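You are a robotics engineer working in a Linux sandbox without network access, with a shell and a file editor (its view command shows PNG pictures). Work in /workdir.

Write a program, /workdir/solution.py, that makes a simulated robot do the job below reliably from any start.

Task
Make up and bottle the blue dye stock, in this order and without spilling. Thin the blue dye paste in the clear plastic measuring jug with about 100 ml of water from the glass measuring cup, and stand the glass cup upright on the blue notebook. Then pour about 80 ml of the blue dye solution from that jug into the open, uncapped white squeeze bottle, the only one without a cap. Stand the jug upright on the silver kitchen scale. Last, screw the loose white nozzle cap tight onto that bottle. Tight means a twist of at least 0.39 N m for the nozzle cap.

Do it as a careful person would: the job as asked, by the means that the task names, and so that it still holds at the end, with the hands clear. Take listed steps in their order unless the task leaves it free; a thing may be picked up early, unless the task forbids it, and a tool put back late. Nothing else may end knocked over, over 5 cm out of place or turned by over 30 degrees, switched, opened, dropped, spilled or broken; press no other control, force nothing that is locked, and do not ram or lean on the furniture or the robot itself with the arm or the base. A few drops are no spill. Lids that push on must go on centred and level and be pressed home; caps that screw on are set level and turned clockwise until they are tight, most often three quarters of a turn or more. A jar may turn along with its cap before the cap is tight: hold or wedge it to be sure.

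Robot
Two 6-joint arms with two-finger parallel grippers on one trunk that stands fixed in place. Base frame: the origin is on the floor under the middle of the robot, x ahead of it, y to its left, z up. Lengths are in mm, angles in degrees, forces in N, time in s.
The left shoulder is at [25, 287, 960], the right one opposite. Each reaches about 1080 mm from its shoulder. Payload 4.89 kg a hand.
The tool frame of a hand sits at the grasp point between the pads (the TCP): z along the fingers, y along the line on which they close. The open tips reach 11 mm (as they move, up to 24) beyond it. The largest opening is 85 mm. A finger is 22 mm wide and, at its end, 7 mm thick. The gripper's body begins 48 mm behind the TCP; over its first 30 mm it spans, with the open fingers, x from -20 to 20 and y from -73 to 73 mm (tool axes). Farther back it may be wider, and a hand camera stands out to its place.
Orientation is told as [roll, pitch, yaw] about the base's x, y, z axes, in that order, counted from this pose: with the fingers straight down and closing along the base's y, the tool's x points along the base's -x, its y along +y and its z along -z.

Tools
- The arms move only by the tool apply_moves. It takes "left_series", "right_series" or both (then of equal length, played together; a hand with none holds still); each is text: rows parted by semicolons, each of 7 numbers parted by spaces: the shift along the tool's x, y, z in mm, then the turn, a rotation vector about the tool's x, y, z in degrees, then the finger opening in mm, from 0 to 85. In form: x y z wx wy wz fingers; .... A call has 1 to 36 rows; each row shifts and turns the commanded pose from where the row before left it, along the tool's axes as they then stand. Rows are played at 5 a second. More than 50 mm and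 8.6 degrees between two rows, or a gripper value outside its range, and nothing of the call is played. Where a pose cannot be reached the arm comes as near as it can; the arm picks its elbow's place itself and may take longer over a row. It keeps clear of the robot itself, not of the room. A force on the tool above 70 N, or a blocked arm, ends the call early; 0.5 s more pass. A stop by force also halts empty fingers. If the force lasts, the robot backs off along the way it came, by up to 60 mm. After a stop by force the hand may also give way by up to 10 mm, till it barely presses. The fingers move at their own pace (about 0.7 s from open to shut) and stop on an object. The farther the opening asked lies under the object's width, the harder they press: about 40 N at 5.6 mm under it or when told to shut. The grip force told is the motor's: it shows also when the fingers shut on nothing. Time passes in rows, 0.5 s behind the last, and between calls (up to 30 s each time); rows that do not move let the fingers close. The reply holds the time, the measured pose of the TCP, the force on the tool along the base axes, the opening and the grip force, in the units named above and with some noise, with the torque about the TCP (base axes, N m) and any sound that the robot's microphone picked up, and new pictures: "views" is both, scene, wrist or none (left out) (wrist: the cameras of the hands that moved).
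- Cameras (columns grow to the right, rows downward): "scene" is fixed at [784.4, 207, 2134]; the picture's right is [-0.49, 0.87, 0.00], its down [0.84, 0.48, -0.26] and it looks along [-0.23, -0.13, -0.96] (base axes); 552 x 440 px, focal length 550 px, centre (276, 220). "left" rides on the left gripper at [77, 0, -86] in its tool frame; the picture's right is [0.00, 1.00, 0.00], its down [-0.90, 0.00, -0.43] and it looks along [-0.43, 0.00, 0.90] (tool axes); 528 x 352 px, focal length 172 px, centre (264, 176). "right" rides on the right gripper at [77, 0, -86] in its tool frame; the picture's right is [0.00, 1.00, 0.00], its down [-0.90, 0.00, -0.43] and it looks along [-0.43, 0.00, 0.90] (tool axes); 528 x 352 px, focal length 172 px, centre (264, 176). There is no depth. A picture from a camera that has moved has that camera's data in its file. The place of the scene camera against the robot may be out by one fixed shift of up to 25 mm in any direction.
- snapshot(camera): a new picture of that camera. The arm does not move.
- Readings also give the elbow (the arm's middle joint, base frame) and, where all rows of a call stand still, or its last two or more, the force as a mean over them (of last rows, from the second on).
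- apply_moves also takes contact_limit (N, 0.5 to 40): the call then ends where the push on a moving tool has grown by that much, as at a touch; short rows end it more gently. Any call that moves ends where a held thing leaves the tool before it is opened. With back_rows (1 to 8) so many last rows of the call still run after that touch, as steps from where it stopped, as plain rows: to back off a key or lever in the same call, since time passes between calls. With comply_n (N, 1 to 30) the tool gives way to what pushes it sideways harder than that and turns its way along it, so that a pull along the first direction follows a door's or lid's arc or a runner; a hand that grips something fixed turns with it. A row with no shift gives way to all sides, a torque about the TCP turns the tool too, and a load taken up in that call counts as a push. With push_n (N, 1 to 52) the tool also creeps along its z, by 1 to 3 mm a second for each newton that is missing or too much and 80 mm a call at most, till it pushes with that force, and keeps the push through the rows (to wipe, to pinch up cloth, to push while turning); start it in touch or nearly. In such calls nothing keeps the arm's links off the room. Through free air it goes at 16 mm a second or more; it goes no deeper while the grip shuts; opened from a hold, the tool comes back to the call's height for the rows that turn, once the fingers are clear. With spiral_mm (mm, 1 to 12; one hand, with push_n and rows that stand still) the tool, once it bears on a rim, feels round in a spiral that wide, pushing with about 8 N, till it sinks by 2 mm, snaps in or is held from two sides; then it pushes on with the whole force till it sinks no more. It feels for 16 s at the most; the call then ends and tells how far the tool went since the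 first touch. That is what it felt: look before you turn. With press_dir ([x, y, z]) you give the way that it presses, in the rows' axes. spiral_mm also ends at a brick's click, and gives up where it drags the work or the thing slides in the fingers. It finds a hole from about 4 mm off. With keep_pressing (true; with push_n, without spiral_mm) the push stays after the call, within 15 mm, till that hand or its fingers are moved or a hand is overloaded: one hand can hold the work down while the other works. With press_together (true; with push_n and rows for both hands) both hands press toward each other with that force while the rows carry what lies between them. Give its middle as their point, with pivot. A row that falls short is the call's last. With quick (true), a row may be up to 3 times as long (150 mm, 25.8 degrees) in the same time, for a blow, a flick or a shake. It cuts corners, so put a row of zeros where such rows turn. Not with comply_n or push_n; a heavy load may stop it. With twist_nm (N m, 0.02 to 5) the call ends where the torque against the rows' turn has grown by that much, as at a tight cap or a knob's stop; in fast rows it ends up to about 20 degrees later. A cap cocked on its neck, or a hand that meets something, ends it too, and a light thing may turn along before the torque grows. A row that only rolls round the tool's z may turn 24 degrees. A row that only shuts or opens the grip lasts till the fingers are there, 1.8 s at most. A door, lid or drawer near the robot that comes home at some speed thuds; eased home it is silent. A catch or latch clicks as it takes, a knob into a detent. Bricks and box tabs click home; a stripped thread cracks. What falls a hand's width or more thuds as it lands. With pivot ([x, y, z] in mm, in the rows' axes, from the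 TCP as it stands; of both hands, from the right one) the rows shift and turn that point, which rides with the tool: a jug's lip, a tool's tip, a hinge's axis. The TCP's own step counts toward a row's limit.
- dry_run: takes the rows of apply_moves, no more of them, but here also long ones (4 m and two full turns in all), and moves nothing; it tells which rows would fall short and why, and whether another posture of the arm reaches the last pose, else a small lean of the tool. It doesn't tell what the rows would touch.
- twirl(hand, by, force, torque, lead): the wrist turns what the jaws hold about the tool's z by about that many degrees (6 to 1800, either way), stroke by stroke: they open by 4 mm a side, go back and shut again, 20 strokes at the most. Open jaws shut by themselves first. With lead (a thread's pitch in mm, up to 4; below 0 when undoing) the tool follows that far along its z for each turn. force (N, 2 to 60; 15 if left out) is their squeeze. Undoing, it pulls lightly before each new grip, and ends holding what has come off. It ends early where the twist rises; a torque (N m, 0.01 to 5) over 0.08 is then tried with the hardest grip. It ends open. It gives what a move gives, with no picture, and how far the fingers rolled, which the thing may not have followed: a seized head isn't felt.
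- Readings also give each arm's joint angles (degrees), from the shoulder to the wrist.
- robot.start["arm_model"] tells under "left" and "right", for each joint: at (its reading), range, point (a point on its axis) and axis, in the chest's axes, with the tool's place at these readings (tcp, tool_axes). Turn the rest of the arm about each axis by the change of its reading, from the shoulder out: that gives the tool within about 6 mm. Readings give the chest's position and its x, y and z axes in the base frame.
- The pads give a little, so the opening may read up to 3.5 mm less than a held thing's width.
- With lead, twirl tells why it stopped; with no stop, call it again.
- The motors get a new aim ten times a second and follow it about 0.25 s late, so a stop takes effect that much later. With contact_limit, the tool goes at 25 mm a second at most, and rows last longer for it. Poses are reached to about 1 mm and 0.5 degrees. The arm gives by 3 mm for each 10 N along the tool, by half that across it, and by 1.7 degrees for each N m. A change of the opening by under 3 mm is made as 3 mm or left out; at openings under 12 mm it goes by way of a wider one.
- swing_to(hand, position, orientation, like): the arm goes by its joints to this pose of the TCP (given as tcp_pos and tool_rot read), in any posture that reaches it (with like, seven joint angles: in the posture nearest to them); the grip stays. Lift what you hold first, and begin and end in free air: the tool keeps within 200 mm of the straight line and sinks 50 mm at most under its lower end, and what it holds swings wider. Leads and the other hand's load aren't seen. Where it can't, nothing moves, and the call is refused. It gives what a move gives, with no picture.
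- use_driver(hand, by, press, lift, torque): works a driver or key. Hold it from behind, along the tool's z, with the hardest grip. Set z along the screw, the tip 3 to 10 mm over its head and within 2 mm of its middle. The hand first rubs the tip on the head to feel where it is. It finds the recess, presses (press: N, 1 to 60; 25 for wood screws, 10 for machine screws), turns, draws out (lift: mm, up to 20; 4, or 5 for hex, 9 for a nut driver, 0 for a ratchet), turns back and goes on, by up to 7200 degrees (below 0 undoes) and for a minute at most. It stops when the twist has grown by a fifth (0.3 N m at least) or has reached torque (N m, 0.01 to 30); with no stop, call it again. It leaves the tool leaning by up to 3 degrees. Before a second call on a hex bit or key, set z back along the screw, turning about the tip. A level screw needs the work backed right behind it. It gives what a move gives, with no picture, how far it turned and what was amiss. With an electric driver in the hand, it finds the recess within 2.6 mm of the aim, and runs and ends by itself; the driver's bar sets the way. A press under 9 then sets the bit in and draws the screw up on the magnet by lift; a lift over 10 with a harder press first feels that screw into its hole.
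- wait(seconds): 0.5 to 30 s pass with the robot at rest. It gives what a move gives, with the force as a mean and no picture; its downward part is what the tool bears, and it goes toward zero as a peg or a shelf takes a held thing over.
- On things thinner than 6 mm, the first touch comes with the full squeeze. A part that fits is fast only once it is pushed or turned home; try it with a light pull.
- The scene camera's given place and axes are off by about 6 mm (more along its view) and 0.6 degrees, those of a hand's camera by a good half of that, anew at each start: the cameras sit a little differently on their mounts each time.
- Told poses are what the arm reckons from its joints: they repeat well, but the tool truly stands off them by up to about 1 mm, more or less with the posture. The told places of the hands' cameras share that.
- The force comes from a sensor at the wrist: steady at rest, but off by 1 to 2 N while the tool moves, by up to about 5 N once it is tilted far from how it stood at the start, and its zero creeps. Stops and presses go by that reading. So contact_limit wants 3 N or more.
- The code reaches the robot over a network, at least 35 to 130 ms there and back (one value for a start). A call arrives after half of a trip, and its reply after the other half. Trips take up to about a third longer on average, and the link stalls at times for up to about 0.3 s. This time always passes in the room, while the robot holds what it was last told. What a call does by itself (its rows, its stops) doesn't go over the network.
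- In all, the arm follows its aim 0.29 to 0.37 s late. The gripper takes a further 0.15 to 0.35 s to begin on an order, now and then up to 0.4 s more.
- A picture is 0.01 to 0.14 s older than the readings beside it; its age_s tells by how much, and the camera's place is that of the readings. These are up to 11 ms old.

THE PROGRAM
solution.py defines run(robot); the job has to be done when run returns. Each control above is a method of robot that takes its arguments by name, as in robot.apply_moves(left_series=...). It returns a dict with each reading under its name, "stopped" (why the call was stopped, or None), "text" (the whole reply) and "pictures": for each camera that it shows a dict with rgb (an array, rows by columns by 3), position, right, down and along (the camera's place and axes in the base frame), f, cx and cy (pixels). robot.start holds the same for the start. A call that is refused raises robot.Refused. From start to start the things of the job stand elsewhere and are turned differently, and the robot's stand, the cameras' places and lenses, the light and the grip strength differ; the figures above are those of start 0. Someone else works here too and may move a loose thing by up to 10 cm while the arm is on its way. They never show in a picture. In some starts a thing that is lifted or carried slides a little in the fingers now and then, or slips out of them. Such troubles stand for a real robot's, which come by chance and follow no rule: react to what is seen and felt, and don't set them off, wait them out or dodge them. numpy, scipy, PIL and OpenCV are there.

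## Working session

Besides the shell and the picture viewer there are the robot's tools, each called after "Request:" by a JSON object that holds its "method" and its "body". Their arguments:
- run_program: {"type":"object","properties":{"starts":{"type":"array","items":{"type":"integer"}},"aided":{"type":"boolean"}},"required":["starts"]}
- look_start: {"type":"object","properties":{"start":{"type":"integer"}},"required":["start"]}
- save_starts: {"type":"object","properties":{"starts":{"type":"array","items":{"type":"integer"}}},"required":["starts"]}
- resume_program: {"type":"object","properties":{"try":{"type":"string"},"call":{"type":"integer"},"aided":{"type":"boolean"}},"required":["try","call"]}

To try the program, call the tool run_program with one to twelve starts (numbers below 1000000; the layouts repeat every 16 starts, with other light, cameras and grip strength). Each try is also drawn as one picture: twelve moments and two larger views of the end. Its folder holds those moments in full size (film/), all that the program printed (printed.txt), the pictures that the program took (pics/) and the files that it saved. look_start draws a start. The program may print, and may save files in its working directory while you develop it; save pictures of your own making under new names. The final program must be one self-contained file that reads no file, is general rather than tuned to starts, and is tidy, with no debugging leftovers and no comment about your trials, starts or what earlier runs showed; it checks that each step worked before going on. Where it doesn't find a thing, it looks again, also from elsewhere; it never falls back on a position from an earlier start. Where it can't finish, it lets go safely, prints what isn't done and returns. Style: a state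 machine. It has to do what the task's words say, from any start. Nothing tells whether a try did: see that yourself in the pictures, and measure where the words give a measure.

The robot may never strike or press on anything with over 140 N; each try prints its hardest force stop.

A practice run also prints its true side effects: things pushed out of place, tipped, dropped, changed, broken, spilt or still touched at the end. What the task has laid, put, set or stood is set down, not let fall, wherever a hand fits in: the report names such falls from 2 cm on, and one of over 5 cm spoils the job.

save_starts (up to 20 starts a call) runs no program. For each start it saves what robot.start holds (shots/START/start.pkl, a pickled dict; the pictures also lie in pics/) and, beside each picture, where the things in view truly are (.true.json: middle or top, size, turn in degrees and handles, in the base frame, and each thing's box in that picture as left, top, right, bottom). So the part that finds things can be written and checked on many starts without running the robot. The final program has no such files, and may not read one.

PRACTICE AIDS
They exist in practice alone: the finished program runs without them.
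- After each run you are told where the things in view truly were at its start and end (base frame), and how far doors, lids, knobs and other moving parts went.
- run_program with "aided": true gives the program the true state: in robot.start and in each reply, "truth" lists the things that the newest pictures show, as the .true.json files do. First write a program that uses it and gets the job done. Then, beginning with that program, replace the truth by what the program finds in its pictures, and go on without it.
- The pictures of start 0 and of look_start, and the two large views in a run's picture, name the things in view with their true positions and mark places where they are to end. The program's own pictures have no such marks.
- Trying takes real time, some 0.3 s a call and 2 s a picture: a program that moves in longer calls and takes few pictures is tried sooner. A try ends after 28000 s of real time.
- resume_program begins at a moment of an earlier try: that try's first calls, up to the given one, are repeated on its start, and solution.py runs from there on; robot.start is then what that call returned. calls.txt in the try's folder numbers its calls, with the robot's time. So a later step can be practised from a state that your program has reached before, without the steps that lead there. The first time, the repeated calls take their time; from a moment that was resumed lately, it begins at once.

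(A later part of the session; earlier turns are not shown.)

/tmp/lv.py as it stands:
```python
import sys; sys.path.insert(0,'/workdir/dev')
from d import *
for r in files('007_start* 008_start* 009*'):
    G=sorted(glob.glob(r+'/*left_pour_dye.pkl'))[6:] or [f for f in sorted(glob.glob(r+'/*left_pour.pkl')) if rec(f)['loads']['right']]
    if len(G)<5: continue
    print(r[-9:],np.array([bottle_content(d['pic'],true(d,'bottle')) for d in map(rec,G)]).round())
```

```bash
cd /workdir && sed -n 1,330p src/c_task.py
```

```text
# ---------------------------------------------------------------- the work cell

POSTS = {
    "cup": lambda pose: vessel_posts(CUP, pose),
    "jug": lambda pose: vessel_posts(JUG, pose),
    "bottle": bottle_posts,
    "cap": lambda pose: [post(pose[:3, 3], CAP_RADIUS, pose[2, 3] + CAP_HEIGHT)],
    "notebook": lambda pose: [],
    "scale": lambda pose: [],
}
TOPS = {"notebook": NOTEBOOK_HEIGHT, "scale": SCALE_HEIGHT, "jug": JUG.height, "cup": CUP.height,
        "bottle": BOTTLE_HEIGHT, "cap": CAP_HEIGHT}
RESTS = {"notebook": (75, 104), "scale": (91, 84)}      # half the sizes of the tops on which things can stand
WORK_AREA = (730, 50, COUNTER), (260, 640)              # its middle, and how far it reaches along x and y
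NOTHING = np.array([[0.0, 0.0, -1e4, 0.0]])             # a sphere that is in nobody's way
# Overviews for the left hand (the right one mirrors them): x, y, height, yaw and lean of the tool.
OVERVIEWS = ([(660, 420, 1260, 0, 6), (700, 400, 1240, -90, 8), (740, 120, 1230, 0, -4)],
             [(560, 520, 1230, 0, 0), (780, 220, 1210, -45, 0), (620, 140, 1230, 0, 20)])


def viewpoints(target, sights, distances, leans=(0, 20), rolls=range(0, 360, 30)):
    """Tool poses from which the hand's camera has a target in the free part of its picture, along
    sights (heading and dip).  The later a distance or lean stands in its list, the higher its cost."""
    poses, costs = [], []
    for sight, (i, distance), (j, lean) in itertools.product(sights, enumerate(distances), enumerate(leans)):
        aim = shift(*target) @ turn("z", sight[0]) @ turn("y", 90 + sight[1]) @ shift(0, 0, -distance)
        mount = turn("y", lean) @ shift(*-CAMERA)
        poses += [aim @ turn("z", roll) @ mount for roll in rolls]
        costs += [25.0 * i + 8.0 * j] * len(rolls)
    return np.array(poses), np.array(costs)


def spots_on(centre, load):
    """Tool poses that stand a load upright on a point, turned every way."""
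    return np.array([shift(*centre) @ turn("z", yaw) @ load.grasp for yaw in range(0, 360, 15)])


def cheapest(choices, costs, what):
    """The possible choices, the cheapest first."""
    ranked = [choices[i] for i in np.argsort(costs) if np.isfinite(costs[i])]
    if not ranked:
        raise Trouble(f"no way to {what}")
    return ranked


class Cell:
    """The robot, and what it knows of the things around it."""

    def __init__(self, robot):
        self.robot, self.readings = robot, dict(robot.start)
        self.arms = {hand: Arm(self, hand) for hand in HANDS}
        self.last_aim = None    # the arm that was sent somewhere last, and the pose
        self.mounts = dict.fromkeys(HANDS, NOMINAL_MOUNT)
        self.finger_views = {hand: [] for hand in HANDS}
        self.things = {}        # the poses of the things of the job that are found and not in a hand
        self.origins = {}       # where each thing was picked up
        self.capped = []        # the poses of the other bottles
        self.doubts = {}        # for a thing, the last pose that a second look did not bear out
        self.mirages = []       # names and poses of things that were not found on a closer look

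    def call(self, method, **arguments):
        try:
            reply = getattr(self.robot, method)(**arguments)
        except self.robot.Refused as refusal:
            raise Trouble(f"{method} was refused: {refusal}") from None
        self.readings.update(reply)
        return reply

    def holder(self, name):
        return next((arm for arm in self.arms.values() if arm.load and arm.load.name == name), None)

    def top_of(self, name):
        return place(self.things[name], (0, 0, TOPS[name]))

    def posts(self, ignore=()):
        groups = [POSTS[name](pose) for name, pose in self.things.items() if name not in ignore]
        return sum(groups + [bottle_posts(pose, CAPPED_HEIGHT) for pose in self.capped], [])

    def obstacles(self, ignore=()):
        """The known things, and wide posts for whatever may stand behind and beside those of the job."""
        known = [pose[:2, 3] for pose in (*self.things.values(), *self.origins.values())]
        if not known:
            return self.posts(ignore)
        right, (back, left) = np.min(known, 0)[1] - 110, np.max(known, 0) + 110
        back, top = max(back, min((pose[0, 3] for pose in self.capped), default=0)), COUNTER + TALL
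        return self.posts(ignore) + [post((back + 3000, 0), 3000, top), post((back - 100, max(left, 560) + 200), 200, top),
                                     post((back - 100, min(right, -560) - 200), 200, top)]

    # -- seeing

    def picture(self, arm):
        """A new picture of a hand's camera.  The first ones with open fingers tell how the camera sits."""
        picture, views = Picture(self.call("snapshot", camera=arm.hand)["pictures"][arm.hand]), self.finger_views[arm.hand]
        if arm.opening > 84 and len(views) < 8:
            views.append(picture)
            self.mounts[arm.hand] = true_mount(views)
        picture.pose = arm.pose @ self.mounts[arm.hand]
        return picture

    def view(self, arm, depth):
        """A new picture in which the parts of the robot up to a depth are blanked out."""
        picture, spheres = self.picture(arm), np.vstack([arm.spheres(), arm.other.spheres()])
        picture.hide(spheres[norm(spheres[:, :3] - picture.eye, axis=1) < depth])
        return picture

    def overview(self, arm, views):
        """Pictures of the counter from high above it."""
        side, shots = 1 if arm.hand == "left" else -1, []
        for x, y, z, yaw, lean in views:
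            arm.travel([standing(x, side * y, side * yaw, z) @ turn("y", lean) @ DOWN], floor=COUNTER + TALL - 20)
            shots.append((self.view(arm, 300), arm.pose))
        arm.park()
        for picture, tool in shots:
            picture.pose = tool @ self.mounts[arm.hand]
        return [picture for picture, _ in shots]

    def search(self, name, pictures, spots, belief=None):
        """The pose at which pictures show a thing standing near one of some spots, or None."""
        spots[:, 2] = COUNTER
        for rest in set(RESTS) & set(self.things) - {name}:
            spots[(np.abs(place(inv(self.things[rest]), spots)[:, :2]) < RESTS[rest]).all(1), 2] += TOPS[rest]
        if name not in RESTS:
            spots = spots[gap_to_posts(spots[:, None], 10, self.posts((name,))) > 0]
        found = sightings(pictures, LOOKS[name], spots, 4 if belief is None else 2, belief)
        found = [(score - 0.15 * sum(kind == name and apart(pose, mirage) < 30 for kind, mirage in self.mirages), pose)
                 for score, pose in found if score > LOOKS[name].least]
        return max(found, key=lambda sighting: sighting[0])[1] if found else None

    def survey(self, views):
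        """Look over the counter for the things that are not found yet, and for those to keep clear of."""
        pictures = [picture for arm in self.arms.values() for picture in self.overview(arm, views)]
        self.capped += [pose for pose in capped_bottles(pictures) if all(apart(pose, other) > 25 for other in self.capped)]
        for name in TOPS:
            pose = self.things[name] if name in self.things else self.search(name, pictures, grid(*WORK_AREA, LOOKS[name].step + 2))
            if pose is not None:
                self.things[name] = pose

    def spot(self, name, arm, reach=130.0):
        """The pose at which a hand's camera sees a thing near where it is believed to be, or None."""
        belief, depth = self.things[name], norm(place(arm.pose, CAMERA) - self.top_of(name)) + 40
        return self.search(name, [self.view(arm, depth)], grid(belief[:3, 3], (reach, reach), LOOKS[name].step), belief)

    def confirm(self, name, arm, tolerance):
        """Check that a thing is still where it was, and correct its place across the line of sight.
        A place that has been doubted once and found again since is not doubted anew."""
        belief, pose = self.things[name], self.spot(name, arm)
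        if pose is not None:
            across = np.cross(UP, belief[:3, 3] - place(arm.pose, CAMERA))
            aside = (pose - belief)[:3, 3] @ across * across / (across @ across + 1e-6)
            if max(norm(aside), apart(pose, belief) / 3) < tolerance and abs(wrap(yaw_of(pose) - yaw_of(belief))) < 12:
                self.things[name] = shift(*aside) @ belief
                return
        if name not in self.doubts or apart(belief, self.doubts[name]) > 5:
            self.doubts[name], self.things[name] = belief, belief if pose is None else pose
            raise Trouble(f"the {name} is not where it was seen")

    def inspect(self, name, arm):
        """Find out exactly where a thing stands, from close above it; where it does not show, look from higher up."""
        close, far = (130, 165, 200, 240, 290), (280, 240, 200)
        distances = close
        for _ in range(5):
            poses, costs = viewpoints(self.top_of(name), [(0, 90)], distances)
            costs += arm.strain(poses, floor=COUNTER + CAPPED_HEIGHT - 60) + arm.effort(poses)
            arm.travel(cheapest(poses, costs, f"look at the {name}")[:8])
            belief, pose = self.things[name], self.spot(name, arm, 130 if distances is close else 200)
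            if pose is None and distances is far:
                break
            self.things[name] = belief if pose is None else pose
            if pose is not None and distances is close and apart(pose, belief) < 20:
                return pose
            distances = far if pose is None else close
        self.mirages.append((name, self.things.pop(name)))
        raise Trouble(f"the {name} is not found")

    def scout(self, name, arm):
        """Carry the load upright to where the hand's camera sees a thing past it, and check that it is there."""
        centre, picture = self.top_of(name), self.view(arm, 250)
        poses = np.concatenate([spots_on(centre + reach * heading(angle) + height * UP, arm.load)
                                for angle in range(0, 360, 45) for reach, height in ((90, 140), (160, 90), (230, 150))])
        outline = place(self.things[name], np.vstack([curve.points for curve in LOOKS[name].curves]))
        hidden = np.isnan(picture.values("bright", np.array([place(arm.pose @ inv(pose), outline) for pose in poses])))
        costs = 200 * hidden.mean(1) + norm(poses[:, :3, 3] - centre, axis=1) / 10 + arm.strain(poses) + arm.effort(poses)
        arm.travel(cheapest(poses, costs, f"look at the {name}")[:8])
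        self.confirm(name, arm, 10)

    def regauge(self, arm):
        """See how the load lies in the hand now."""
        grasp, _ = slipped(self.picture(arm), arm.load.name, arm.pose, arm.load.grasp)
        arm.load = arm.load._replace(grasp=grasp)


# ---------------------------------------------------------------- ways to hold things

def grasp_along(point, yaw, dip, roll=0.0):
    """The tool at a point, its fingers along a heading and dipped; with no roll, the camera is below."""
    return shift(*point) @ turn("z", yaw) @ turn("y", 90 + dip) @ turn("z", roll)


def cap_grasp(yaw, lean):
    """Fingers around the cap's skirt, their tips just clear of what the cap stands on."""
    height = fingertip(2 * CAP_RADIUS) * math.cos(math.radians(lean)) + 11 * math.sin(math.radians(abs(lean))) + 1.5
    return standing(0, 0, yaw, CAP_SKIRT / 2) @ turn("y", lean) @ shift(0, 0, height - CAP_SKIRT / 2) @ DOWN


STRAP = shift(-88.5, 0, 76) @ turn("y", 2.8)      # on the upright part of the jug's handle
CUP_SPHERES, JUG_SPHERES = vessel_spheres(CUP), vessel_spheres(JUG)
# For each thing its loads, each with a cost.  The cup is held by its wall from above, the jug by
# its handle from above or from the side.
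LOADS = {
    "cup": [(abs(skew) * 0.8, Load("cup", CUP_SPHERES, standing(0, 0, side + skew, 68) @ DOWN, 78.5, 85))
            for skew in range(-48, 49, 12) for side in (0, 180)],
    "jug": [(abs(lean), Load("jug", JUG_SPHERES, standing(-79, 0, 180, 100) @ turn("y", lean) @ DOWN, 22.8, 50))
            for lean in (0, -10, 10, -20, 20)]
    + [(80 + abs(dip - 25), Load("jug", JUG_SPHERES, STRAP @ grasp_along((0, 0, 0), side, dip, 180) @ shift(0, 0, -14), 6.0, 22))
       for dip in (12, 25, 38) for side in (90, -90)],
    "cap": [(3 * abs(lean), Load("cap", CAP_SPHERES, cap_grasp(yaw, lean), 2 * CAP_RADIUS, 58))
            for lean in (0, 8, -8, 15, -15, 22, -22) for yaw in range(0, 360, 15)],
}
APPROACH = 45.0     # the fingers come in on a thing from so far back


# ---------------------------------------------------------------- pouring

class Pour:
    """One pouring step, and the account of how much has run over."""

    def __init__(self, source, vessel, target, volume, mouth, back, edge, tilts, content, sight):
        self.source, self.vessel, self.target, self.volume = source, vessel, target, volume
        self.mouth = mouth      # the height of the lip's path, in the target's frame
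        self.back = back        # how far the lip stays before the middle of the target's mouth
        self.edge = edge        # the radius of that mouth
        self.tilts = tilts      # from a tilt at which nothing runs yet to one that empties the vessel
        self.content = content  # reads the volume in the target from a picture
        self.sight = sight      # from where to watch: height looked at, dips and distances
        self.base = None        # what the target held before
        self.stock = None       # what the source held before, once that is known
        self.poured = 0.0

    def pose(self, target, angle, tilt):
        """The vessel as it pours along a heading, its lip as low as the near edge of the mouth allows."""
        vessel = self.vessel
        lean = min(math.radians(tilt) + math.atan2(vessel.lip - vessel.foot, vessel.height), math.pi / 2)
        lip = place(target, (0, 0, self.mouth + (self.edge - self.back) / math.tan(lean))) - self.back * heading(angle)
        return shift(*lip) @ turn("z", angle) @ turn("y", tilt) @ shift(-vessel.lip, 0, -vessel.lip_height)

    def stages(self, target, angle):
        """The vessel as it waits above the mouth, and then at ever larger tilts."""
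        return np.array([raised(self.pose(target, angle, self.tilts[0] - 3), 20)]
                        + [self.pose(target, angle, tilt) for tilt in self.tilts])

    def yield_at(self, tilt):
        """ml for each degree of tilt."""
        return max(1.5, (holds(self.vessel, tilt - 1) - holds(self.vessel, tilt + 3)) / 4)

    def next_tilt(self, tilt):
        """A tilt that lets a part of the missing volume run out."""
        room = 0 if self.stock is None else holds(self.vessel, tilt) - (self.stock - self.poured) - 20
        drain = max(room, 0) + np.clip(0.7 * (self.volume - self.poured), 3, 22)
        return min(tilt + min(drain / self.yield_at(tilt), 8), self.tilts[-1])

    def account(self, seen, before, tilt):
        """Take a reading of the target where it fits with what the vessel can have given since the
        tilt before; go by the vessel's shape where it does not."""
        most = self.poured + max(0.0, holds(self.vessel, before) - holds(self.vessel, tilt))
        least = self.poured if self.stock is None else max(self.poured, self.stock - holds(self.vessel, tilt))
        if seen is not None and least - 30 < seen - self.base < most + 20:
            self.poured = max(self.poured, seen - self.base)
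            if self.poured > 15:
                self.stock = self.poured + holds(self.vessel, tilt)
        else:
            self.poured = least


# ---------------------------------------------------------------- the job

Step = namedtuple("Step", "words thing state pour rest")


class Job:
    """The state machine.  Each state does one step, checks it, and returns the next state."""

    def __init__(self, robot):
        self.cell = Cell(robot)
        self.things, self.arms = self.cell.things, list(self.cell.arms.values())
        self.water = Pour("cup", CUP, "jug", WATER_ML, JUG.height + 14, 25, JUG.rim + 4, (22, 42, 62, 82),
                          jug_content, (45, (40, 28, 52), (220, 270, 320)))
        self.dye = Pour("jug", JUG, "bottle", DYE_ML, BOTTLE_HEIGHT + 6, 6, NECK_RADIUS, (48, 58, 68, 77),
                        bottle_content, (95, (15, 25, 35), (230, 280, 330)))
        self.steps = [
            Step("thin the paste with water", "cup", self.pour, self.water, "notebook"),
            Step("stand the glass cup on the notebook", "cup", self.stand, None, "notebook"),
            Step("pour the dye into the bottle", "jug", self.pour, self.dye, "scale"),
            Step("stand the jug on the scale", "jug", self.stand, None, "scale"),
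            Step("set the cap on the bottle", "cap", self.seat_cap, None, "bottle"),
            Step("screw the cap tight", None, self.tighten_cap, None, None)]
        self.failures = Counter()       # by the number of steps that were left
        self.overviews = itertools.cycle(OVERVIEWS)
        self.turner = None              # the arm that has set the cap on the bottle

    def run(self):
        state = self.choose
        while state:
            try:
                state = state()
            except Trouble as trouble:
                print(f"{state.__name__}: {trouble}")
                arm, aim = self.cell.last_aim
                arm.misses.append(aim)
                self.failures[len(self.steps)] += 1
                state = self.recover if self.failures[len(self.steps)] < 8 else self.give_up

    # -- weighing the options

    def pour_costs(self, arm, load, pour):
        """Headings, and for each the cost of pouring that way."""
        angles, target = np.arange(-180, 180, 10), self.things[pour.target]
        poses = np.concatenate([pour.stages(target, angle) for angle in angles]) @ load.grasp
        costs = arm.strain(poses, load=load, ignore=(load.name, pour.target), avoid=NOTHING)
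        costs[gap_to_posts(*arm.body(poses, load=load), POSTS[pour.target](target)) < 0] = np.inf
        joints = np.nan_to_num(posture(arm.hand, poses)[0]).reshape(len(angles), -1, 6)
        smooth = np.abs(np.diff(joints, axis=1)).max((1, 2)) < 60
        return angles, np.where(smooth, costs.reshape(len(angles), -1).max(1), np.inf)

    def spot_costs(self, arm, load, centre, rest):
        """Tool poses that set a load down on a point, and the cost of each."""
        spots = spots_on(centre, load)
        room = dict(load=load, opening=load.opening, ignore=(load.name, rest), floor=COUNTER - 15, avoid=NOTHING)
        ways = (spots, raised(spots, 45), spots @ shift(0, 0, -70))
```

```bash
cd /workdir && sed -n 330,620p src/c_task.py
```

```text
        ways = (spots, raised(spots, 45), spots @ shift(0, 0, -70))
        return spots, np.max([arm.strain(way, **room) for way in ways], axis=0)

    def load_cost(self, arm, load, step):
        """The cost of taking a thing in a certain way and doing with it what is left to do."""
        grasp = self.things[load.name] @ load.grasp
        way = np.array([grasp, grasp @ shift(0, 0, -APPROACH), raised(grasp, CLUTTER)])
        cost = arm.strain(way, opening=load.opening, ignore=(load.name,), floor=COUNTER - 25, avoid=NOTHING).max()
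        if not np.isfinite(cost):
            return cost
        cost += arm.effort(way[:1])[0] / 2
        resting = self.spot_costs(arm, load, self.cell.top_of(step.rest), step.rest)[1].min()
        if step.pour:   # a hand that can pour but does not reach the resting place leaves that to the other
            return cost + self.pour_costs(arm, load, step.pour)[1].min() + min(resting, 120)
        return cost + resting

    # -- handling

    def take(self, arm, load):
        """Move in on a thing, grip it and lift it clear of the low things around it."""
        name = load.name
        if arm.order != load.opening:
            arm.grip(load.opening)
        arm.travel([self.things[name] @ load.grasp @ shift(0, 0, -APPROACH)], floor=COUNTER + 10)
        self.cell.confirm(name, arm, 5)
        goal = self.things[name] @ load.grasp
        if arm.gaps(line(arm.pose, goal), ignore=(name,), floor=COUNTER - 25).min() < 1:
            raise Trouble(f"no room for the fingers at the {name}")
        arm.settle(goal @ shift(0, 0, -APPROACH))
        arm.spread = load.opening
        if arm.move(goal, GENTLE, touch=4):
            raise Trouble(f"the fingers met something on the way to the {name}")
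        arm.grip(0)
        if abs(arm.opening - load.width) > 4:
            raise Trouble(f"the fingers did not close on the {name}")
        arm.load = load._replace(width=arm.opening)
        self.cell.origins[name] = self.things.pop(name)
        arm.move(raised(goal, CLUTTER + 5), GENTLE)
        self.cell.regauge(arm)

    def carry(self, arm, centre, rest):
        """Bring the load upright above a point, turned as it suits the arm."""
        spots, costs = self.spot_costs(arm, arm.load, centre, rest)
        spots = cheapest(spots, costs + arm.effort(spots), f"set the {arm.load.name} down")
        arm.travel([raised(spot, CLUTTER + 5) for spot in spots[:10]])

    def set_down(self, arm, centre):
        """Lower the load on a point until it stands, and let go."""
        name, yaw = arm.load.name, yaw_of(arm.held_pose)
        for height in (30, 12):
            arm.move(raised(shift(*centre) @ turn("z", yaw) @ arm.load.grasp, height), GENTLE)
            self.cell.regauge(arm)
        goal = shift(*centre) @ turn("z", yaw) @ arm.load.grasp
        if not (arm.move(raised(goal, 8), (3, 1.5), touch=4) or arm.move(raised(goal, -10), (2, 1), touch=4)):
            arm.move(raised(goal, CLUTTER), GENTLE)
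            raise Trouble(f"the {name} does not come to stand")
        arm.let_go()
        self.things[name] = standing(*self.things[name][:2, 3], yaw, centre[2])

    def put_back(self, arm):
        centre = self.cell.origins[arm.load.name][:3, 3]
        self.carry(arm, centre, None)
        self.set_down(arm, centre)

    def tilt_back(self, arm, pour):
        """Turn a pouring vessel about its lip until nothing runs, and lift it off the mouth."""
        lip = shift(pour.vessel.lip, 0, pour.vessel.lip_height)
        about, angle = arm.held_pose @ lip, tilt_of(arm.held_pose) - pour.tilts[0]
        if angle > 0:
            arm.follow(np.array([raised(about @ turn("y", -angle * t), 22 * t) @ inv(lip) @ arm.load.grasp
                                 for t in np.linspace(0, 1, 8)[1:]]), (10, 3.5))
            arm.move(raised(arm.pose, 15), CARRY)

    def take_post(self, watcher, pour, angle, stages):
        """Bring the free hand's camera to where it sees the target from the side of the pour, out of
        the way of the arm that pours."""
        height, dips, distances = pour.sight
        target, worker = place(self.things[pour.target], (0, 0, height)), watcher.other
        swept = worker.spheres(stages)
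        offs = list(itertools.product((90, -90, 70, -70, 110, -110, 50, -50, 130, -130, 25, -25), range(len(dips))))
        poses, costs = viewpoints(target, [(angle + 180 + off, dips[k]) for off, k in offs], distances,
                                  rolls=range(0, 360, 45))
        costs += np.repeat([abs(abs(off) - 90) / 2 + 10 * k for off, k in offs], len(poses) // len(offs))
        lines = target + np.linspace(0.3, 1, 12)[:, None] * (poses[:, :3, :3] @ CAMERA + poses[:, :3, 3] - target)[:, None]
        costs[gap_to_posts(lines, 25.0, self.cell.obstacles((pour.target, "cap"))) < 0] += 60
        costs[gap_to_spheres(lines, 10.0, swept) < 0] += 100
        costs += watcher.strain(poses, avoid=np.vstack([swept, worker.spheres()])) + watcher.effort(poses)
        watcher.travel(pose for pose in cheapest(poses, costs, f"watch the {pour.target}")[:20]
                       if worker.plan(stages[0], avoid=watcher.spheres(pose[None])) is not None)

    def hold_bottle(self, arm):
        """Grip the bottle from the side, below its shoulder."""
        grips, costs = [], []
        for yaw, dip, height in itertools.product(range(-180, 180, 10), (35, 25, 45), (85, 70, 100)):
            grips.append(grasp_along(place(self.things["bottle"], (0, 0, height)), yaw, dip))
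            costs.append(abs(dip - 35) / 2 + abs(height - 85) / 3)
        grips, back = np.array(grips), shift(0, 0, -80)
        turning = arm.other.spheres(spots_on(self.cell.top_of("bottle"), LOADS["cap"][0][1])[::2])
        room = dict(ignore=("bottle", "cap"), floor=COUNTER + 20, avoid=turning)
        costs += np.maximum(arm.strain(grips, **room), arm.strain(grips @ back, **room)) + arm.effort(grips)
        grip = arm.travel([grip @ back for grip in cheapest(grips, costs, "hold the bottle")[:20]],
                          floor=COUNTER + 20) @ inv(back)
        self.cell.confirm("bottle", arm, 6)
        grip[:2, 3] = self.things["bottle"][:2, 3]
        arm.settle(grip @ back)
        arm.spread = 85
        if arm.move(grip, GENTLE, touch=4):
            raise Trouble("the fingers met something on the way to the bottle")
        arm.grip(2 * BOTTLE_RADIUS - 9)
        if abs(arm.opening - 2 * BOTTLE_RADIUS) > 5:
            raise Trouble("the fingers did not close on the bottle")

    def free_hands(self):
        """Take the hands that hold nothing out of the way, the higher one first."""
        idle = sorted((arm for arm in self.arms if not arm.load), key=lambda arm: -arm.pose[2, 3])
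        for arm in idle:
            if arm.spread:
                arm.let_go()
        for arm in idle:
            arm.park()

    def empty_hands(self):
        """Put what is held back where it came from."""
        for arm in self.arms:
            if arm.load:
                self.put_back(arm)
                self.free_hands()

    def missing(self):
        """The things that the steps ahead need and that are not found."""
        needed = {name for step in self.steps for name in (step.thing, step.rest) if name}
        return [name for name in TOPS if name in needed and name not in self.things and not self.cell.holder(name)]

    # -- states

    def choose(self):
        if not self.steps:
            return self.finish
        if self.missing():
            return self.survey
        step = self.steps[0]
        return self.fetch if step.thing and not self.cell.holder(step.thing) else step.state

    def survey(self):
        """Look over the counter with empty hands, each time from other places."""
        self.empty_hands()
        self.cell.survey(next(self.overviews))
        if self.missing():
            raise Trouble(f"not found: {', '.join(self.missing())}")
        return self.choose

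    def fetch(self):
        """Pick up the thing that the next step needs, in the way that suits what is to come."""
        step = self.steps[0]
        near, far = self.arms if self.things[step.thing][1, 3] > 0 else self.arms[::-1]
        far.park()
        self.cell.inspect(step.thing, near)
        options = [(arm, load) for arm in (near, far) for _, load in LOADS[step.thing]]
        costs = [extra + cost + self.load_cost(arm, load, step)
                 for arm, extra in ((near, 0), (far, 30)) for cost, load in LOADS[step.thing]]
        arm, load = cheapest(options, costs, f"take the {step.thing}")[0]
        arm.other.park()
        self.take(arm, load)
        return self.choose

    def pour(self):
        """Tilt the vessel over its target step by step, while the other hand's camera reads the level."""
        cell, pour = self.cell, self.steps[0].pour
        arm = cell.holder(pour.source)
        watcher, tilt = arm.other, pour.tilts[0]
        target = cell.inspect(pour.target, watcher)

        def at(tilt):
            return pour.pose(target, angle, tilt) @ arm.load.grasp

        angles, costs = self.pour_costs(arm, arm.load, pour)
        costs += arm.effort(np.array([pour.pose(target, angle, tilt) @ arm.load.grasp for angle in angles])) / 2
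        for angle in cheapest(angles, costs, f"pour into the {pour.target}")[:8]:
            stages = pour.stages(target, angle) @ arm.load.grasp
            if arm.plan(stages[0], avoid=NOTHING) is not None:
                break
        else:
            raise Trouble(f"no clear way to the {pour.target}")
        self.take_post(watcher, pour, angle, stages)
        cell.confirm(pour.target, watcher, 8)
        arm.travel(stages[:1])
        cell.confirm(pour.target, watcher, 5)
        watched, self.things[pour.target] = self.things[pour.target], target
        if pour.base is None:
            pour.base = pour.content(cell.picture(watcher), watched)
        cell.regauge(arm)
        arm.move(at(tilt), GENTLE)
        while pour.poured < pour.volume - 2 and tilt < pour.tilts[-1]:
            cell.regauge(arm)
            before, tilt = tilt, pour.next_tilt(tilt)
            arm.follow(np.array([at(t) for t in np.linspace(before, tilt, 4)[1:]]), (4, min(1, 3 / pour.yield_at(tilt))))
            cell.call("wait", seconds=1.5)
            pour.account(pour.content(cell.picture(watcher), watched), before, tilt)
        self.tilt_back(arm, pour)
        if abs(pour.poured - pour.volume) > 0.15 * pour.volume:
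            print(f"{pour.poured:.0f} ml went into the {pour.target} instead of {pour.volume:.0f} ml")
        if pour is self.water:
            self.dye.stock = PASTE_ML + pour.poured
        self.steps.pop(0)
        watcher.park()
        return self.choose

    def stand(self):
        """Stand the held vessel in the middle of its resting place."""
        cell, step = self.cell, self.steps[0]
        arm = cell.holder(step.thing)
        if not np.isfinite(self.spot_costs(arm, arm.load, self.cell.top_of(step.rest), step.rest)[1]).any():
            self.put_back(arm)
            return self.choose
        cell.regauge(arm)
        cell.scout(step.rest, arm)
        self.carry(arm, cell.top_of(step.rest), step.rest)
        self.set_down(arm, cell.top_of(step.rest))
        if apart(cell.inspect(step.thing, arm), self.things[step.rest]) > 45:
            raise Trouble(f"the {step.thing} does not stand in the middle of the {step.rest}")
        self.steps.pop(0)
        return self.choose

    def seat_cap(self):
        """With the bottle held by the other hand, lower the cap level on its neck."""
        cell = self.cell
        arm = self.turner = cell.holder("cap")
        arm.park()
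        cell.inspect("bottle", arm.other)
        self.hold_bottle(arm.other)
        cell.inspect("bottle", arm)
        self.carry(arm, cell.top_of("bottle") - 20 * UP, "bottle")
        mouth = shift(*cell.top_of("bottle")) @ turn("z", yaw_of(arm.held_pose))
        for height in (20, 6):
            cell.regauge(arm)
            arm.move(raised(mouth, height) @ arm.load.grasp, GENTLE)
        cell.regauge(arm)
        arm.settle(raised(mouth, 6) @ arm.load.grasp, 0.3)
        if not arm.move(raised(mouth, -12) @ arm.load.grasp, (1, 1), touch=4):
            arm.move(raised(arm.pose, 40), GENTLE)
            raise Trouble("the cap does not meet the neck")
        self.things["cap"], grasp, arm.load = arm.held_pose, arm.load.grasp, None
        arm.grip(arm.spread)
        slipped(cell.picture(arm), "cap", arm.pose, grasp)
        self.steps.pop(0)
        return self.choose

    def tighten_cap(self):
        """Turn the cap clockwise, a few strokes at a time, until the twist has risen."""
        cell, arm = self.cell, self.turner
        around = shift(*self.cell.top_of("bottle") + 14.5 * UP) @ DOWN
        turned = 0.0
        while turned < 1000:
            arm.settle(around @ turn("z", step_between(around, arm.pose)[5]))
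            arm.roll_to(70)
            reply = cell.call("twirl", hand=arm.hand, by=140, force=15, torque=CAP_TORQUE, lead=3.2)
            arm.grip(arm.spread)
            turned += reply["fingers rolled"]
            if "rose" in (reply["stopped"] or "") and reply["fingers rolled"] < 30:
                break
        else:
            raise Trouble("the cap does not get tight")
        self.steps.pop(0)
        return self.choose

    def finish(self):
        self.free_hands()
        print("done")

    def recover(self):
        """Get into a safe state from which the step can be tried again."""
        pour = self.steps[0].pour if self.steps else None
        if pour and self.cell.holder(pour.source):
            self.tilt_back(self.cell.holder(pour.source), pour)
        self.free_hands()
        if self.failures[len(self.steps)] % 3 == 0:
            self.empty_hands()
        return self.choose

    def give_up(self):
        """Put down what is held, withdraw, and tell what is not done."""
        try:
            self.recover()
            self.empty_hands()
        except Trouble as trouble:
            print(f"withdrawing: {trouble}")
        print("not done:", "; ".join(step.words for step in self.steps) or "clearing the hands")


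def run(robot):
    Job(robot).run()
```

```bash
cd /workdir && cat dev/logger.py dev/lg.py dev/lv.py dev/d.py dev/ed.py; ls runs
```

```text
# ---- dev overlay: logging
import pickle, sys, time, traceback
_LOG = open('log.txt', 'w')
def log(*a):
    print(*[np.round(x, 1) if isinstance(x, (np.ndarray, float)) else x for x in a], file=_LOG, flush=True)
class _Truth:
    NAMES = {'glass measuring cup': 'cup', 'plastic measuring jug': 'jug', 'notebook': 'notebook', 'kitchen scale pan': 'scale'}
    def __init__(s): s.seen = {}; s.fresh = set()
    def update(s, things, clock):
        s.fresh = set()
        for t in things:
            n = s.NAMES.get(t['name'])
            if t['name'] in ('squeeze bottle', 'nozzle cap'):
                n = 'bottle' if t['name'] == 'squeeze bottle' else 'cap'
                if 'jug' not in s.seen: continue
                if not hasattr(s, 'off'): s.off = np.array(s.seen['jug']['centre'][:2]) - (565, -61)
                if min(norm(t['centre'][:2] - s.off - p) for p in ((902, -31), (917, 86), (907, 269), (964, 171), (978, 62))) < 12 or t['centre'][0] - s.off[0] > 930: continue
            if n and n not in s.fresh:
                s.seen[n] = t; s.fresh.add(n)
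    def pose(s, n):
        t = s.seen[n]
        if n == 'scale': return standing(*t['top'][:2], t['yaw'] + 90)
        d = {'cup': 12.2, 'jug': 17.5}.get(n, 0) * heading(t['yaw'])
        return standing(t['centre'][0] + d[0], t['centre'][1] + d[1], t['yaw'], t['foot_top_z'][0])
TRUTH = _Truth()
_call, _picture, _init, _plan = Cell.call, Cell.picture, Cell.__init__, Arm.plan
_N = Counter()
def _state():
    f = sys._getframe(); names = []
    while f.f_code.co_name != 'run': names.append(f.f_code.co_name); f = f.f_back
    return [n for n in names if not n.startswith('_') and n not in ('picture', 'call')][::-1]
def _init2(self, robot):
    _init(self, robot); TRUTH.update(robot.start.get('truth', []), 0)
_LAST = {}
def _watch(self):
    held = {a.load.name: a for a in self.arms.values() if a.load}
    for n in TRUTH.fresh:
        t = TRUTH.seen[n]
        if n in held:
            a = held[n]; h = a.held_pose
            c = place(h, {'cup': (-12.2, 0, 43), 'jug': (-17.5, 0, 56), 'cap': (0, 0, 17), 'bottle': (0, 0, 81)}[n])
            v = np.r_[(t['centre'] - c) @ h[:3, :3], t['tilt'] - tilt_of(h)]; k = n + ' held'
            if norm(v - _LAST.get(k, 0)) > 2.5:
                log('  HELD call', _N['call'], n, 'err', v, 'tilt', tilt_of(h), 'z', h[2, 3], 'w', a.opening, 'F', a.reading('wrist_force'), list(a.reading('wrist_torque'))); _LAST[k] = v
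            _LAST.pop(n, None)
        else:
            v = np.r_[t.get('centre', t.get('top')), t.get('tilt', 0)]; _LAST.pop(n + ' held', None)
            if n in _LAST and norm(v - _LAST[n]) > 2.5: log('  MOVED call', _N['call'], '/'.join(_state()), n, _LAST[n], '->', v, t['yaw'])
            if n not in _LAST or norm(v - _LAST[n]) > 2.5: _LAST[n] = v
def _call2(self, method, **kw):
    r = _call(self, method, **kw); _N['call'] += 1
    if 'truth' in r and r.get('pictures'): TRUTH.update(r['truth'], 0); _watch(self)
    st = _state()
    st = st or ['?']
    if st[0] != _N['state']: _N['state'] = st[0]; log('==', st[0], 'call', _N['call'], 't', self.readings['clock'], 'cpu', time.process_time())
    sound = [l for l in r['text'].split('\n') if 'sound' in l.lower()]
    if r['stopped'] or sound or 'out of reach' in r['text']: log('  call', _N['call'], '/'.join(st), (r['stopped'] or '')[:110], sound, [l for l in r['text'].split('\n') if 'out of reach' in l], *[self.arms[h].pose[:3, 3] for h in HANDS])
    if method == 'twirl': log('  twirl', r.get('fingers rolled'), r.get('strokes'), *[self.arms[h].pose[:3, 3] for h in HANDS])
    if 'grip' in st and max(self.readings[h + '_finger_force'] for h in HANDS) > 5: log('  grip', *[(self.readings[h + '_grip_width'], self.readings[h + '_finger_force']) for h in HANDS])
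    return r
def _picture2(self, arm):
    p = _picture(self, arm); _N['pic'] += 1; cam = arm.hand
    shot = dict(self.readings['pictures'][cam]); name = f"{_N['pic']:03d}_{cam}_{'-'.join(_state())}"
    rec = dict(shot=shot, pose=p.pose, cam=cam, truth={k: dict(v) for k, v in TRUTH.seen.items()}, fresh=set(TRUTH.fresh), all=self.readings.get('truth'),
               things=dict(self.things), tools={h: a.pose for h, a in self.arms.items()}, openings={h: a.opening for h, a in self.arms.items()},
               loads={h: a.load and (a.load.name, a.load.grasp) for h, a in self.arms.items()}, clock=self.readings['clock'], call=_N['call'])
    pickle.dump(rec, open(name + '.pkl', 'wb'))
    return p
def _plan2(self, goal, *a, **kw):
    t = time.process_time(); r = _plan(self, goal, *a, **kw); t = time.process_time() - t
    if r is None or t > 2: log('  plan', self.hand, goal[:3, 3], 'none' if r is None else len(r), 'cpu', t)
    return r
Cell.call, Cell.picture, Cell.__init__, Arm.plan = _call2, _picture2, _init2, _plan2
_run = run
def run(robot):
    try: _run(robot)
    except Exception: log(traceback.format_exc()); print('CRASH')
    log('end cpu', time.process_time(), 'calls', _N['call'], 'pics', _N['pic'])

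_account, _take, _print, _stand = Pour.account, Job.take, print, Job.set_down
def _account2(self, seen, before, tilt):
    _account(self, seen, before, tilt); log('  pour', self.target, 'tilt', float(tilt), 'seen', seen and seen - self.base, 'poured', float(self.poured), 'stock', self.stock)
def _take2(self, arm, load):
    log('  take', arm.hand, load.name, [i for i, (c, l) in enumerate(LOADS[load.name]) if l is load]); _take(self, arm, load)
def _stand2(self, arm, centre):
    _stand(self, arm, centre)
    if 'jug' in self.things and apart(self.things['jug'], self.things['scale']) < 60:
        self.cell.call('wait', seconds=1); r = self.cell.call('snapshot', camera='scene'); pickle.dump(dict(shot=r['pictures']['scene'], scale=self.things['scale']), open('scale.pkl', 'wb'))
def print(*a, **k):
    _print(*a, **k)
    if 'file' not in k: log('PRINT', *a)
Pour.account, Job.take, Job.set_down = _account2, _take2, _stand2

_search, _sightings, _slipped, _choose = Cell.search, sightings, slipped, Job.choose
_S = []
def sightings(*a, **k):
    _S[:] = _sightings(*a, **k); return list(_S)
def _search2(self, name, pictures, spots, belief=None):
    r = _search(self, name, pictures, spots, belief); err = ''
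    if r is not None and name in TRUTH.seen:
        T = TRUTH.pose(name); err = np.r_[(r - T)[:2, 3], wrap(yaw_of(r) - yaw_of(T)) * bool(LOOKS[name].yaws)]
    log('  see', _N['pic'], '/'.join(_state()[:-1]), name, 'NONE' if r is None else '', ' '.join('%.2f' % s for s, p in _S), 'err', err, '' if name in TRUTH.fresh else 'stale')
    return r
def slipped(picture, name, tool, grasp):
    g, s = _slipped(picture, name, tool, grasp)
    if g is not grasp or s < 0.4 or name == 'cap': log('  gauge', _N['pic'], name, '%.2f' % s, step_between(grasp, g))
    return g, s
def _dump(job, tag):
    c = job.cell
    S = dict(steps=len(job.steps), pours=[(p.base, p.stock, p.poured) for p in (job.water, job.dye)], turner=job.turner and job.turner.hand, truth=TRUTH.seen,
             cell={k: getattr(c, k) for k in ('things', 'origins', 'capped', 'mounts')}, arms={h: (a.order, a.spread, a.load and tuple(a.load)) for h, a in c.arms.items()})
    pickle.dump(S, open(f"state_{_N['call']:03d}_{tag}.pk", 'wb'))
def _restore(job, path):
    S = pickle.load(open(path, 'rb')); c = job.cell; job.steps = job.steps[len(job.steps) - S['steps']:]; TRUTH.seen.update(S['truth']); TRUTH.__dict__.pop('off', 0)
    TRUTH.off = np.array(S['cell']['origins'].get('jug', S['cell']['things'].get('jug'))[:2, 3]) - (550, -70)
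    for p, v in zip((job.water, job.dye), S['pours']): p.base, p.stock, p.poured = v
    for k, v in S['cell'].items(): setattr(c, k, v)
    for h, (o, s, l) in S['arms'].items(): a = c.arms[h]; a.order, a.spread, a.load = o, s, l and Load(*l); c.finger_views[h] = [None] * 8
    job.turner = S['turner'] and c.arms[S['turner']]; _N['call'] = int(path.split('state_')[1][:3]); c.call('wait', seconds=0.5)
def choose(self):
    r = _choose(self); _dump(self, r.__name__); return r
Cell.search, Job.choose = _search2, choose
import sys,re,glob,os
LEAST=dict(cup=.35,jug=.4,bottle=.3,cap=.3,notebook=.5,scale=.4)
for r in sys.argv[1:]:
  for d in sorted(glob.glob('/workdir/runs/'+r)):
    print('#####',d.split('/')[-1]); row=[]
    for l in open(d+'/log.txt'):
        l=l.rstrip()
        m=re.match(r'  pour (\w+) tilt (\S+) seen (\S+) poured (\S+)',l)
        if m: row.append(f"{m[2]}:{m[3].split('.')[0]}"+('' if m[3]==m[4] else f"({m[4].split('.')[0]})")); continue
        if row: print('    ',' '.join(row)); row=[]
        m=re.match(r'  see (\d+) (\S+) (\w+) (NONE)? ?([-\d. ]+) err ?(.*)',l)
        if m and not os.environ.get('V'):
            sc=[float(x) for x in m[5].split()]; er=[float(x) for x in re.findall(r'-?[\d.]+',m[6])]
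            far='survey' in m[2] or m[3] in('notebook','scale')
            if not m[4] and sc[0]>LEAST[m[3]]+0.08 and ('stale' in l or not er or (max(map(abs,er[:2]))<(6 if far else 4 if 'confirm' in m[2] else 2.2) and (m[3]=='notebook' or abs(er[2])<5))): continue
        if l.startswith(('==','  grip','  take')) or 'set_down/move' in l: continue
        if l.startswith('  twirl'): print(' ',l.split('[')[0].strip(),end=''); continue
        l=re.sub(r' F \[.*','',l); l=re.sub(r'stopped in row \d+ |the force on the tool changed by as much as was asked|; the commanded pose now \w*|/move/follow/play| +(?= )','',l)
        print(l[:170])
import sys; sys.path.insert(0,'/workdir/dev')
from d import *
def levels(run,name):
    for f in sorted(glob.glob(run+'/*_pour.pkl')):
        d=rec(f); L=[l[0] for l in d['loads'].values() if l]
        if L==[{'jug':'cup','bottle':'jug'}[name]]: yield d,d['things'][name]
if __name__=='__main__':
    name=sys.argv[2]; ims=[]; n=int(sys.argv[3]) if len(sys.argv)>3 else 8
    for r in files(sys.argv[1]):
        L=list(levels(r,name)); row=[]
        for d,T in L:
            p=d['pic']; im=upright(p,T[:3,3],(-45,45),(-25,195),0.6) if name=='bottle' else upright(p,T[:3,3],(-60,60),(-45,115),0.7)
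            row.append(label(im,d['tag']+' %.0f'%(jug_content if name=='jug' else bottle_content)(p,T)))
        if row: ims+=[row[i] for i in np.linspace(0,len(row)-1,n).round().astype(int)]
    tile(ims,int(sys.argv[4]) if len(sys.argv)>4 else n)
import sys, pickle, glob, os
import numpy as np
np.set_printoptions(precision=1,suppress=True,linewidth=190)
exec(compile(''.join(open('/workdir/src/'+f).read() for f in ('a_core.py','b_vision.py')),'sol','exec'))
MOUNTS=pickle.load(open('/workdir/dev/mounts.pkl','rb')) if os.path.exists('/workdir/dev/mounts.pkl') else {}
def rec(f):
    d=pickle.load(open(f,'rb')); d['pic']=Picture(d['shot'],d['tools'][d['cam']]@MOUNTS[f.split('/')[-2],d['cam']] if (f.split('/')[-2],d['cam']) in MOUNTS else d['pose']); d['pic'].rgb=np.float32(d['shot']['rgb']); d['run']=f.split('/')[-2]; d['tag']=f.split('/')[-2].replace('_start',':')[1:]+':'+f.split('/')[-1][:3]; return d
def true(d,n):
    t=d['truth'][n]
    if n=='scale': return standing(*t['top'][:2],t['yaw']+90)
    o={'cup':12.2,'jug':17.5}.get(n,0)*heading(t['yaw'])
    return standing(t['centre'][0]+o[0],t['centre'][1]+o[1],t['yaw'],t['foot_top_z'][0])
def flat(p,o,ex,ey,xr,yr,res,img=None):
    xs=np.arange(xr[0],xr[1],res); ys=np.arange(yr[1],yr[0],-res)
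    uv=p.project(vec(*o)+xs[None,:,None]*vec(*ex)+ys[:,None,None]*vec(*ey)).astype(np.float32)
    return cv2.remap(np.ascontiguousarray(p.rgb[:,:,::-1]) if img is None else img,uv[...,0],uv[...,1],cv2.INTER_CUBIC).clip(0,255).astype(np.uint8)
def upright(p,o,xr,yr,res,img=None):
    v=o-p.eye; a=math.degrees(math.atan2(v[1],v[0])); return flat(p,o,heading(a-90),(0,0,1),xr,yr,res,img)
def label(im,t):
    im=np.ascontiguousarray(im if im.ndim==3 else np.dstack([im]*3)); cv2.putText(im,t,(2,11),0,0.38,(0,255,255),1); return im
def tile(ims,cols,out='/workdir/dev/a.png'):
    H=max(i.shape[0] for i in ims);W=max(i.shape[1] for i in ims)
    ims=[cv2.copyMakeBorder(i,0,H-i.shape[0],0,W-i.shape[1],0) for i in ims]
    while len(ims)%cols: ims.append(np.zeros_like(ims[0]))
    cv2.imwrite(out,np.vstack([np.hstack(ims[i:i+cols]) for i in range(0,len(ims),cols)]))
def files(pat): return sorted(f for p in pat.split() for f in glob.glob('/workdir/runs/'+p))
_W={}
def world(run):
    """start poses of all things in a run (aided runs)"""
    if run not in _W:
        F=sorted(glob.glob(f'/workdir/runs/{run}/[0-9]*.pkl')); W={}
        for f in F:
            d=pickle.load(open(f,'rb'))
            for n in d['truth']:
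                if n not in W: W[n]=true(d,n)
            if len(W)==6: break
        for n in W: W[n][2,3]=COUNTER
        _W[run]=W
    return _W[run]
def truth_of(d,n,f=''):
    T=world(d['run'])[n] if 'overview' in f or n not in d['truth'] else true(d,n)
    if n=='notebook': T[2,3]=COUNTER
    return T
class Ed:
    def __init__(s,f): s.f='/workdir/'+f; s.s=open(s.f).read()
    def __enter__(s): return s
    def __call__(s,a,b):
        assert s.s.count(a)==1,(a,s.s.count(a)); s.s=s.s.replace(a,b)
    def cut(s,a,b,new):
        i=s.s.index(a); j=s.s.index(b,i); s.s=s.s[:i]+new+s.s[j:]
    def __exit__(s,t,*a):
        if t is None: open(s.f,'w').write(s.s)
002_start0
003_start0
003_start1
003_start2
004_start0
005_start0
006_start0
007_start0
007_start1
007_start10
007_start15
007_start16
007_start7
008_start1
008_start17
008_start23
008_start26
008_start31
008_start32
008_start33
008_start39
008_start42
008_start47
009_start12
009_start2
010_start13
010_start23
010_start28
010_start3
010_start39
010_start4
010_start58
010_start6
011_start4
012_start4
013_start0
014_start13
015_start4
016_start4
017_start0
017_start13
017_start3
017_start6
```

View /workdir/dev/a.png

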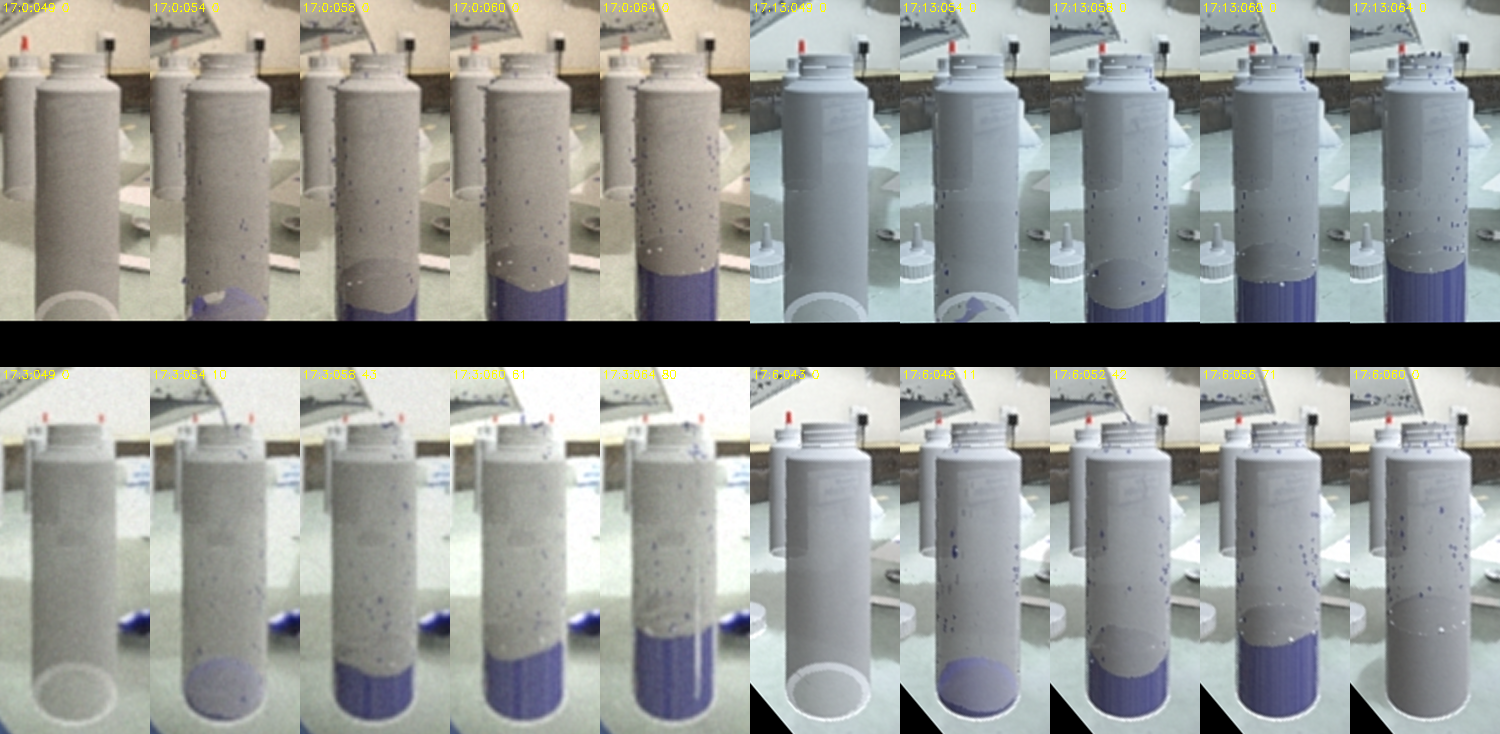

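```bash
cd /workdir && export OMP_NUM_THREADS=1 OPENBLAS_NUM_THREADS=1 && python3 dev/lv.py '017*' jug 8 8 && python3 dev/lg.py '017*' | grep -E '^(#|     [0-9])'
```

```text
##### 017_start0
     29.5:-7(0)
     36.4:0 42.5:12 47.9:42
     52.6:57 56.9:76 60.4:89
     62.1:92 63.4:97 64.1:97 64.8:100
     56.0:0 58.9:0 61.0:0 63.3:0(45) 65.8:0(67) 67.0:0(76) 67.5:0(79)
##### 017_start13
     29.5:0 36.4:-2(0)
     42.5:17
     47.9:37 52.6:252(59) 56.9:81
     59.7:86 61.8:97 62.5:97 63.2:100
     56.0:0 58.9:0
     61.0:0 63.3:0(45) 65.9:0(67) 67.1:0(76) 67.5:0(79)
##### 017_start3
     29.5:-7(0) 36.4:14 42.5:4(14) 47.9:27 52.6:42 56.9:63
     61.5:79 64.9:89 66.8:95 67.7:95 68.6:100
     56.0:0 58.8:9 60.9:16 63.2:43 65.8:60 67.6:74 68.2:79
##### 017_start6
     29.5:2 36.4:2 42.5:4 47.9:24 52.6:49 56.9:75 60.6:85
     62.9:98
     56.0:0
     59.0:10 61.1:19 63.4:41 66.0:60 67.8:71 68.7:76 69.2:0(80)
```

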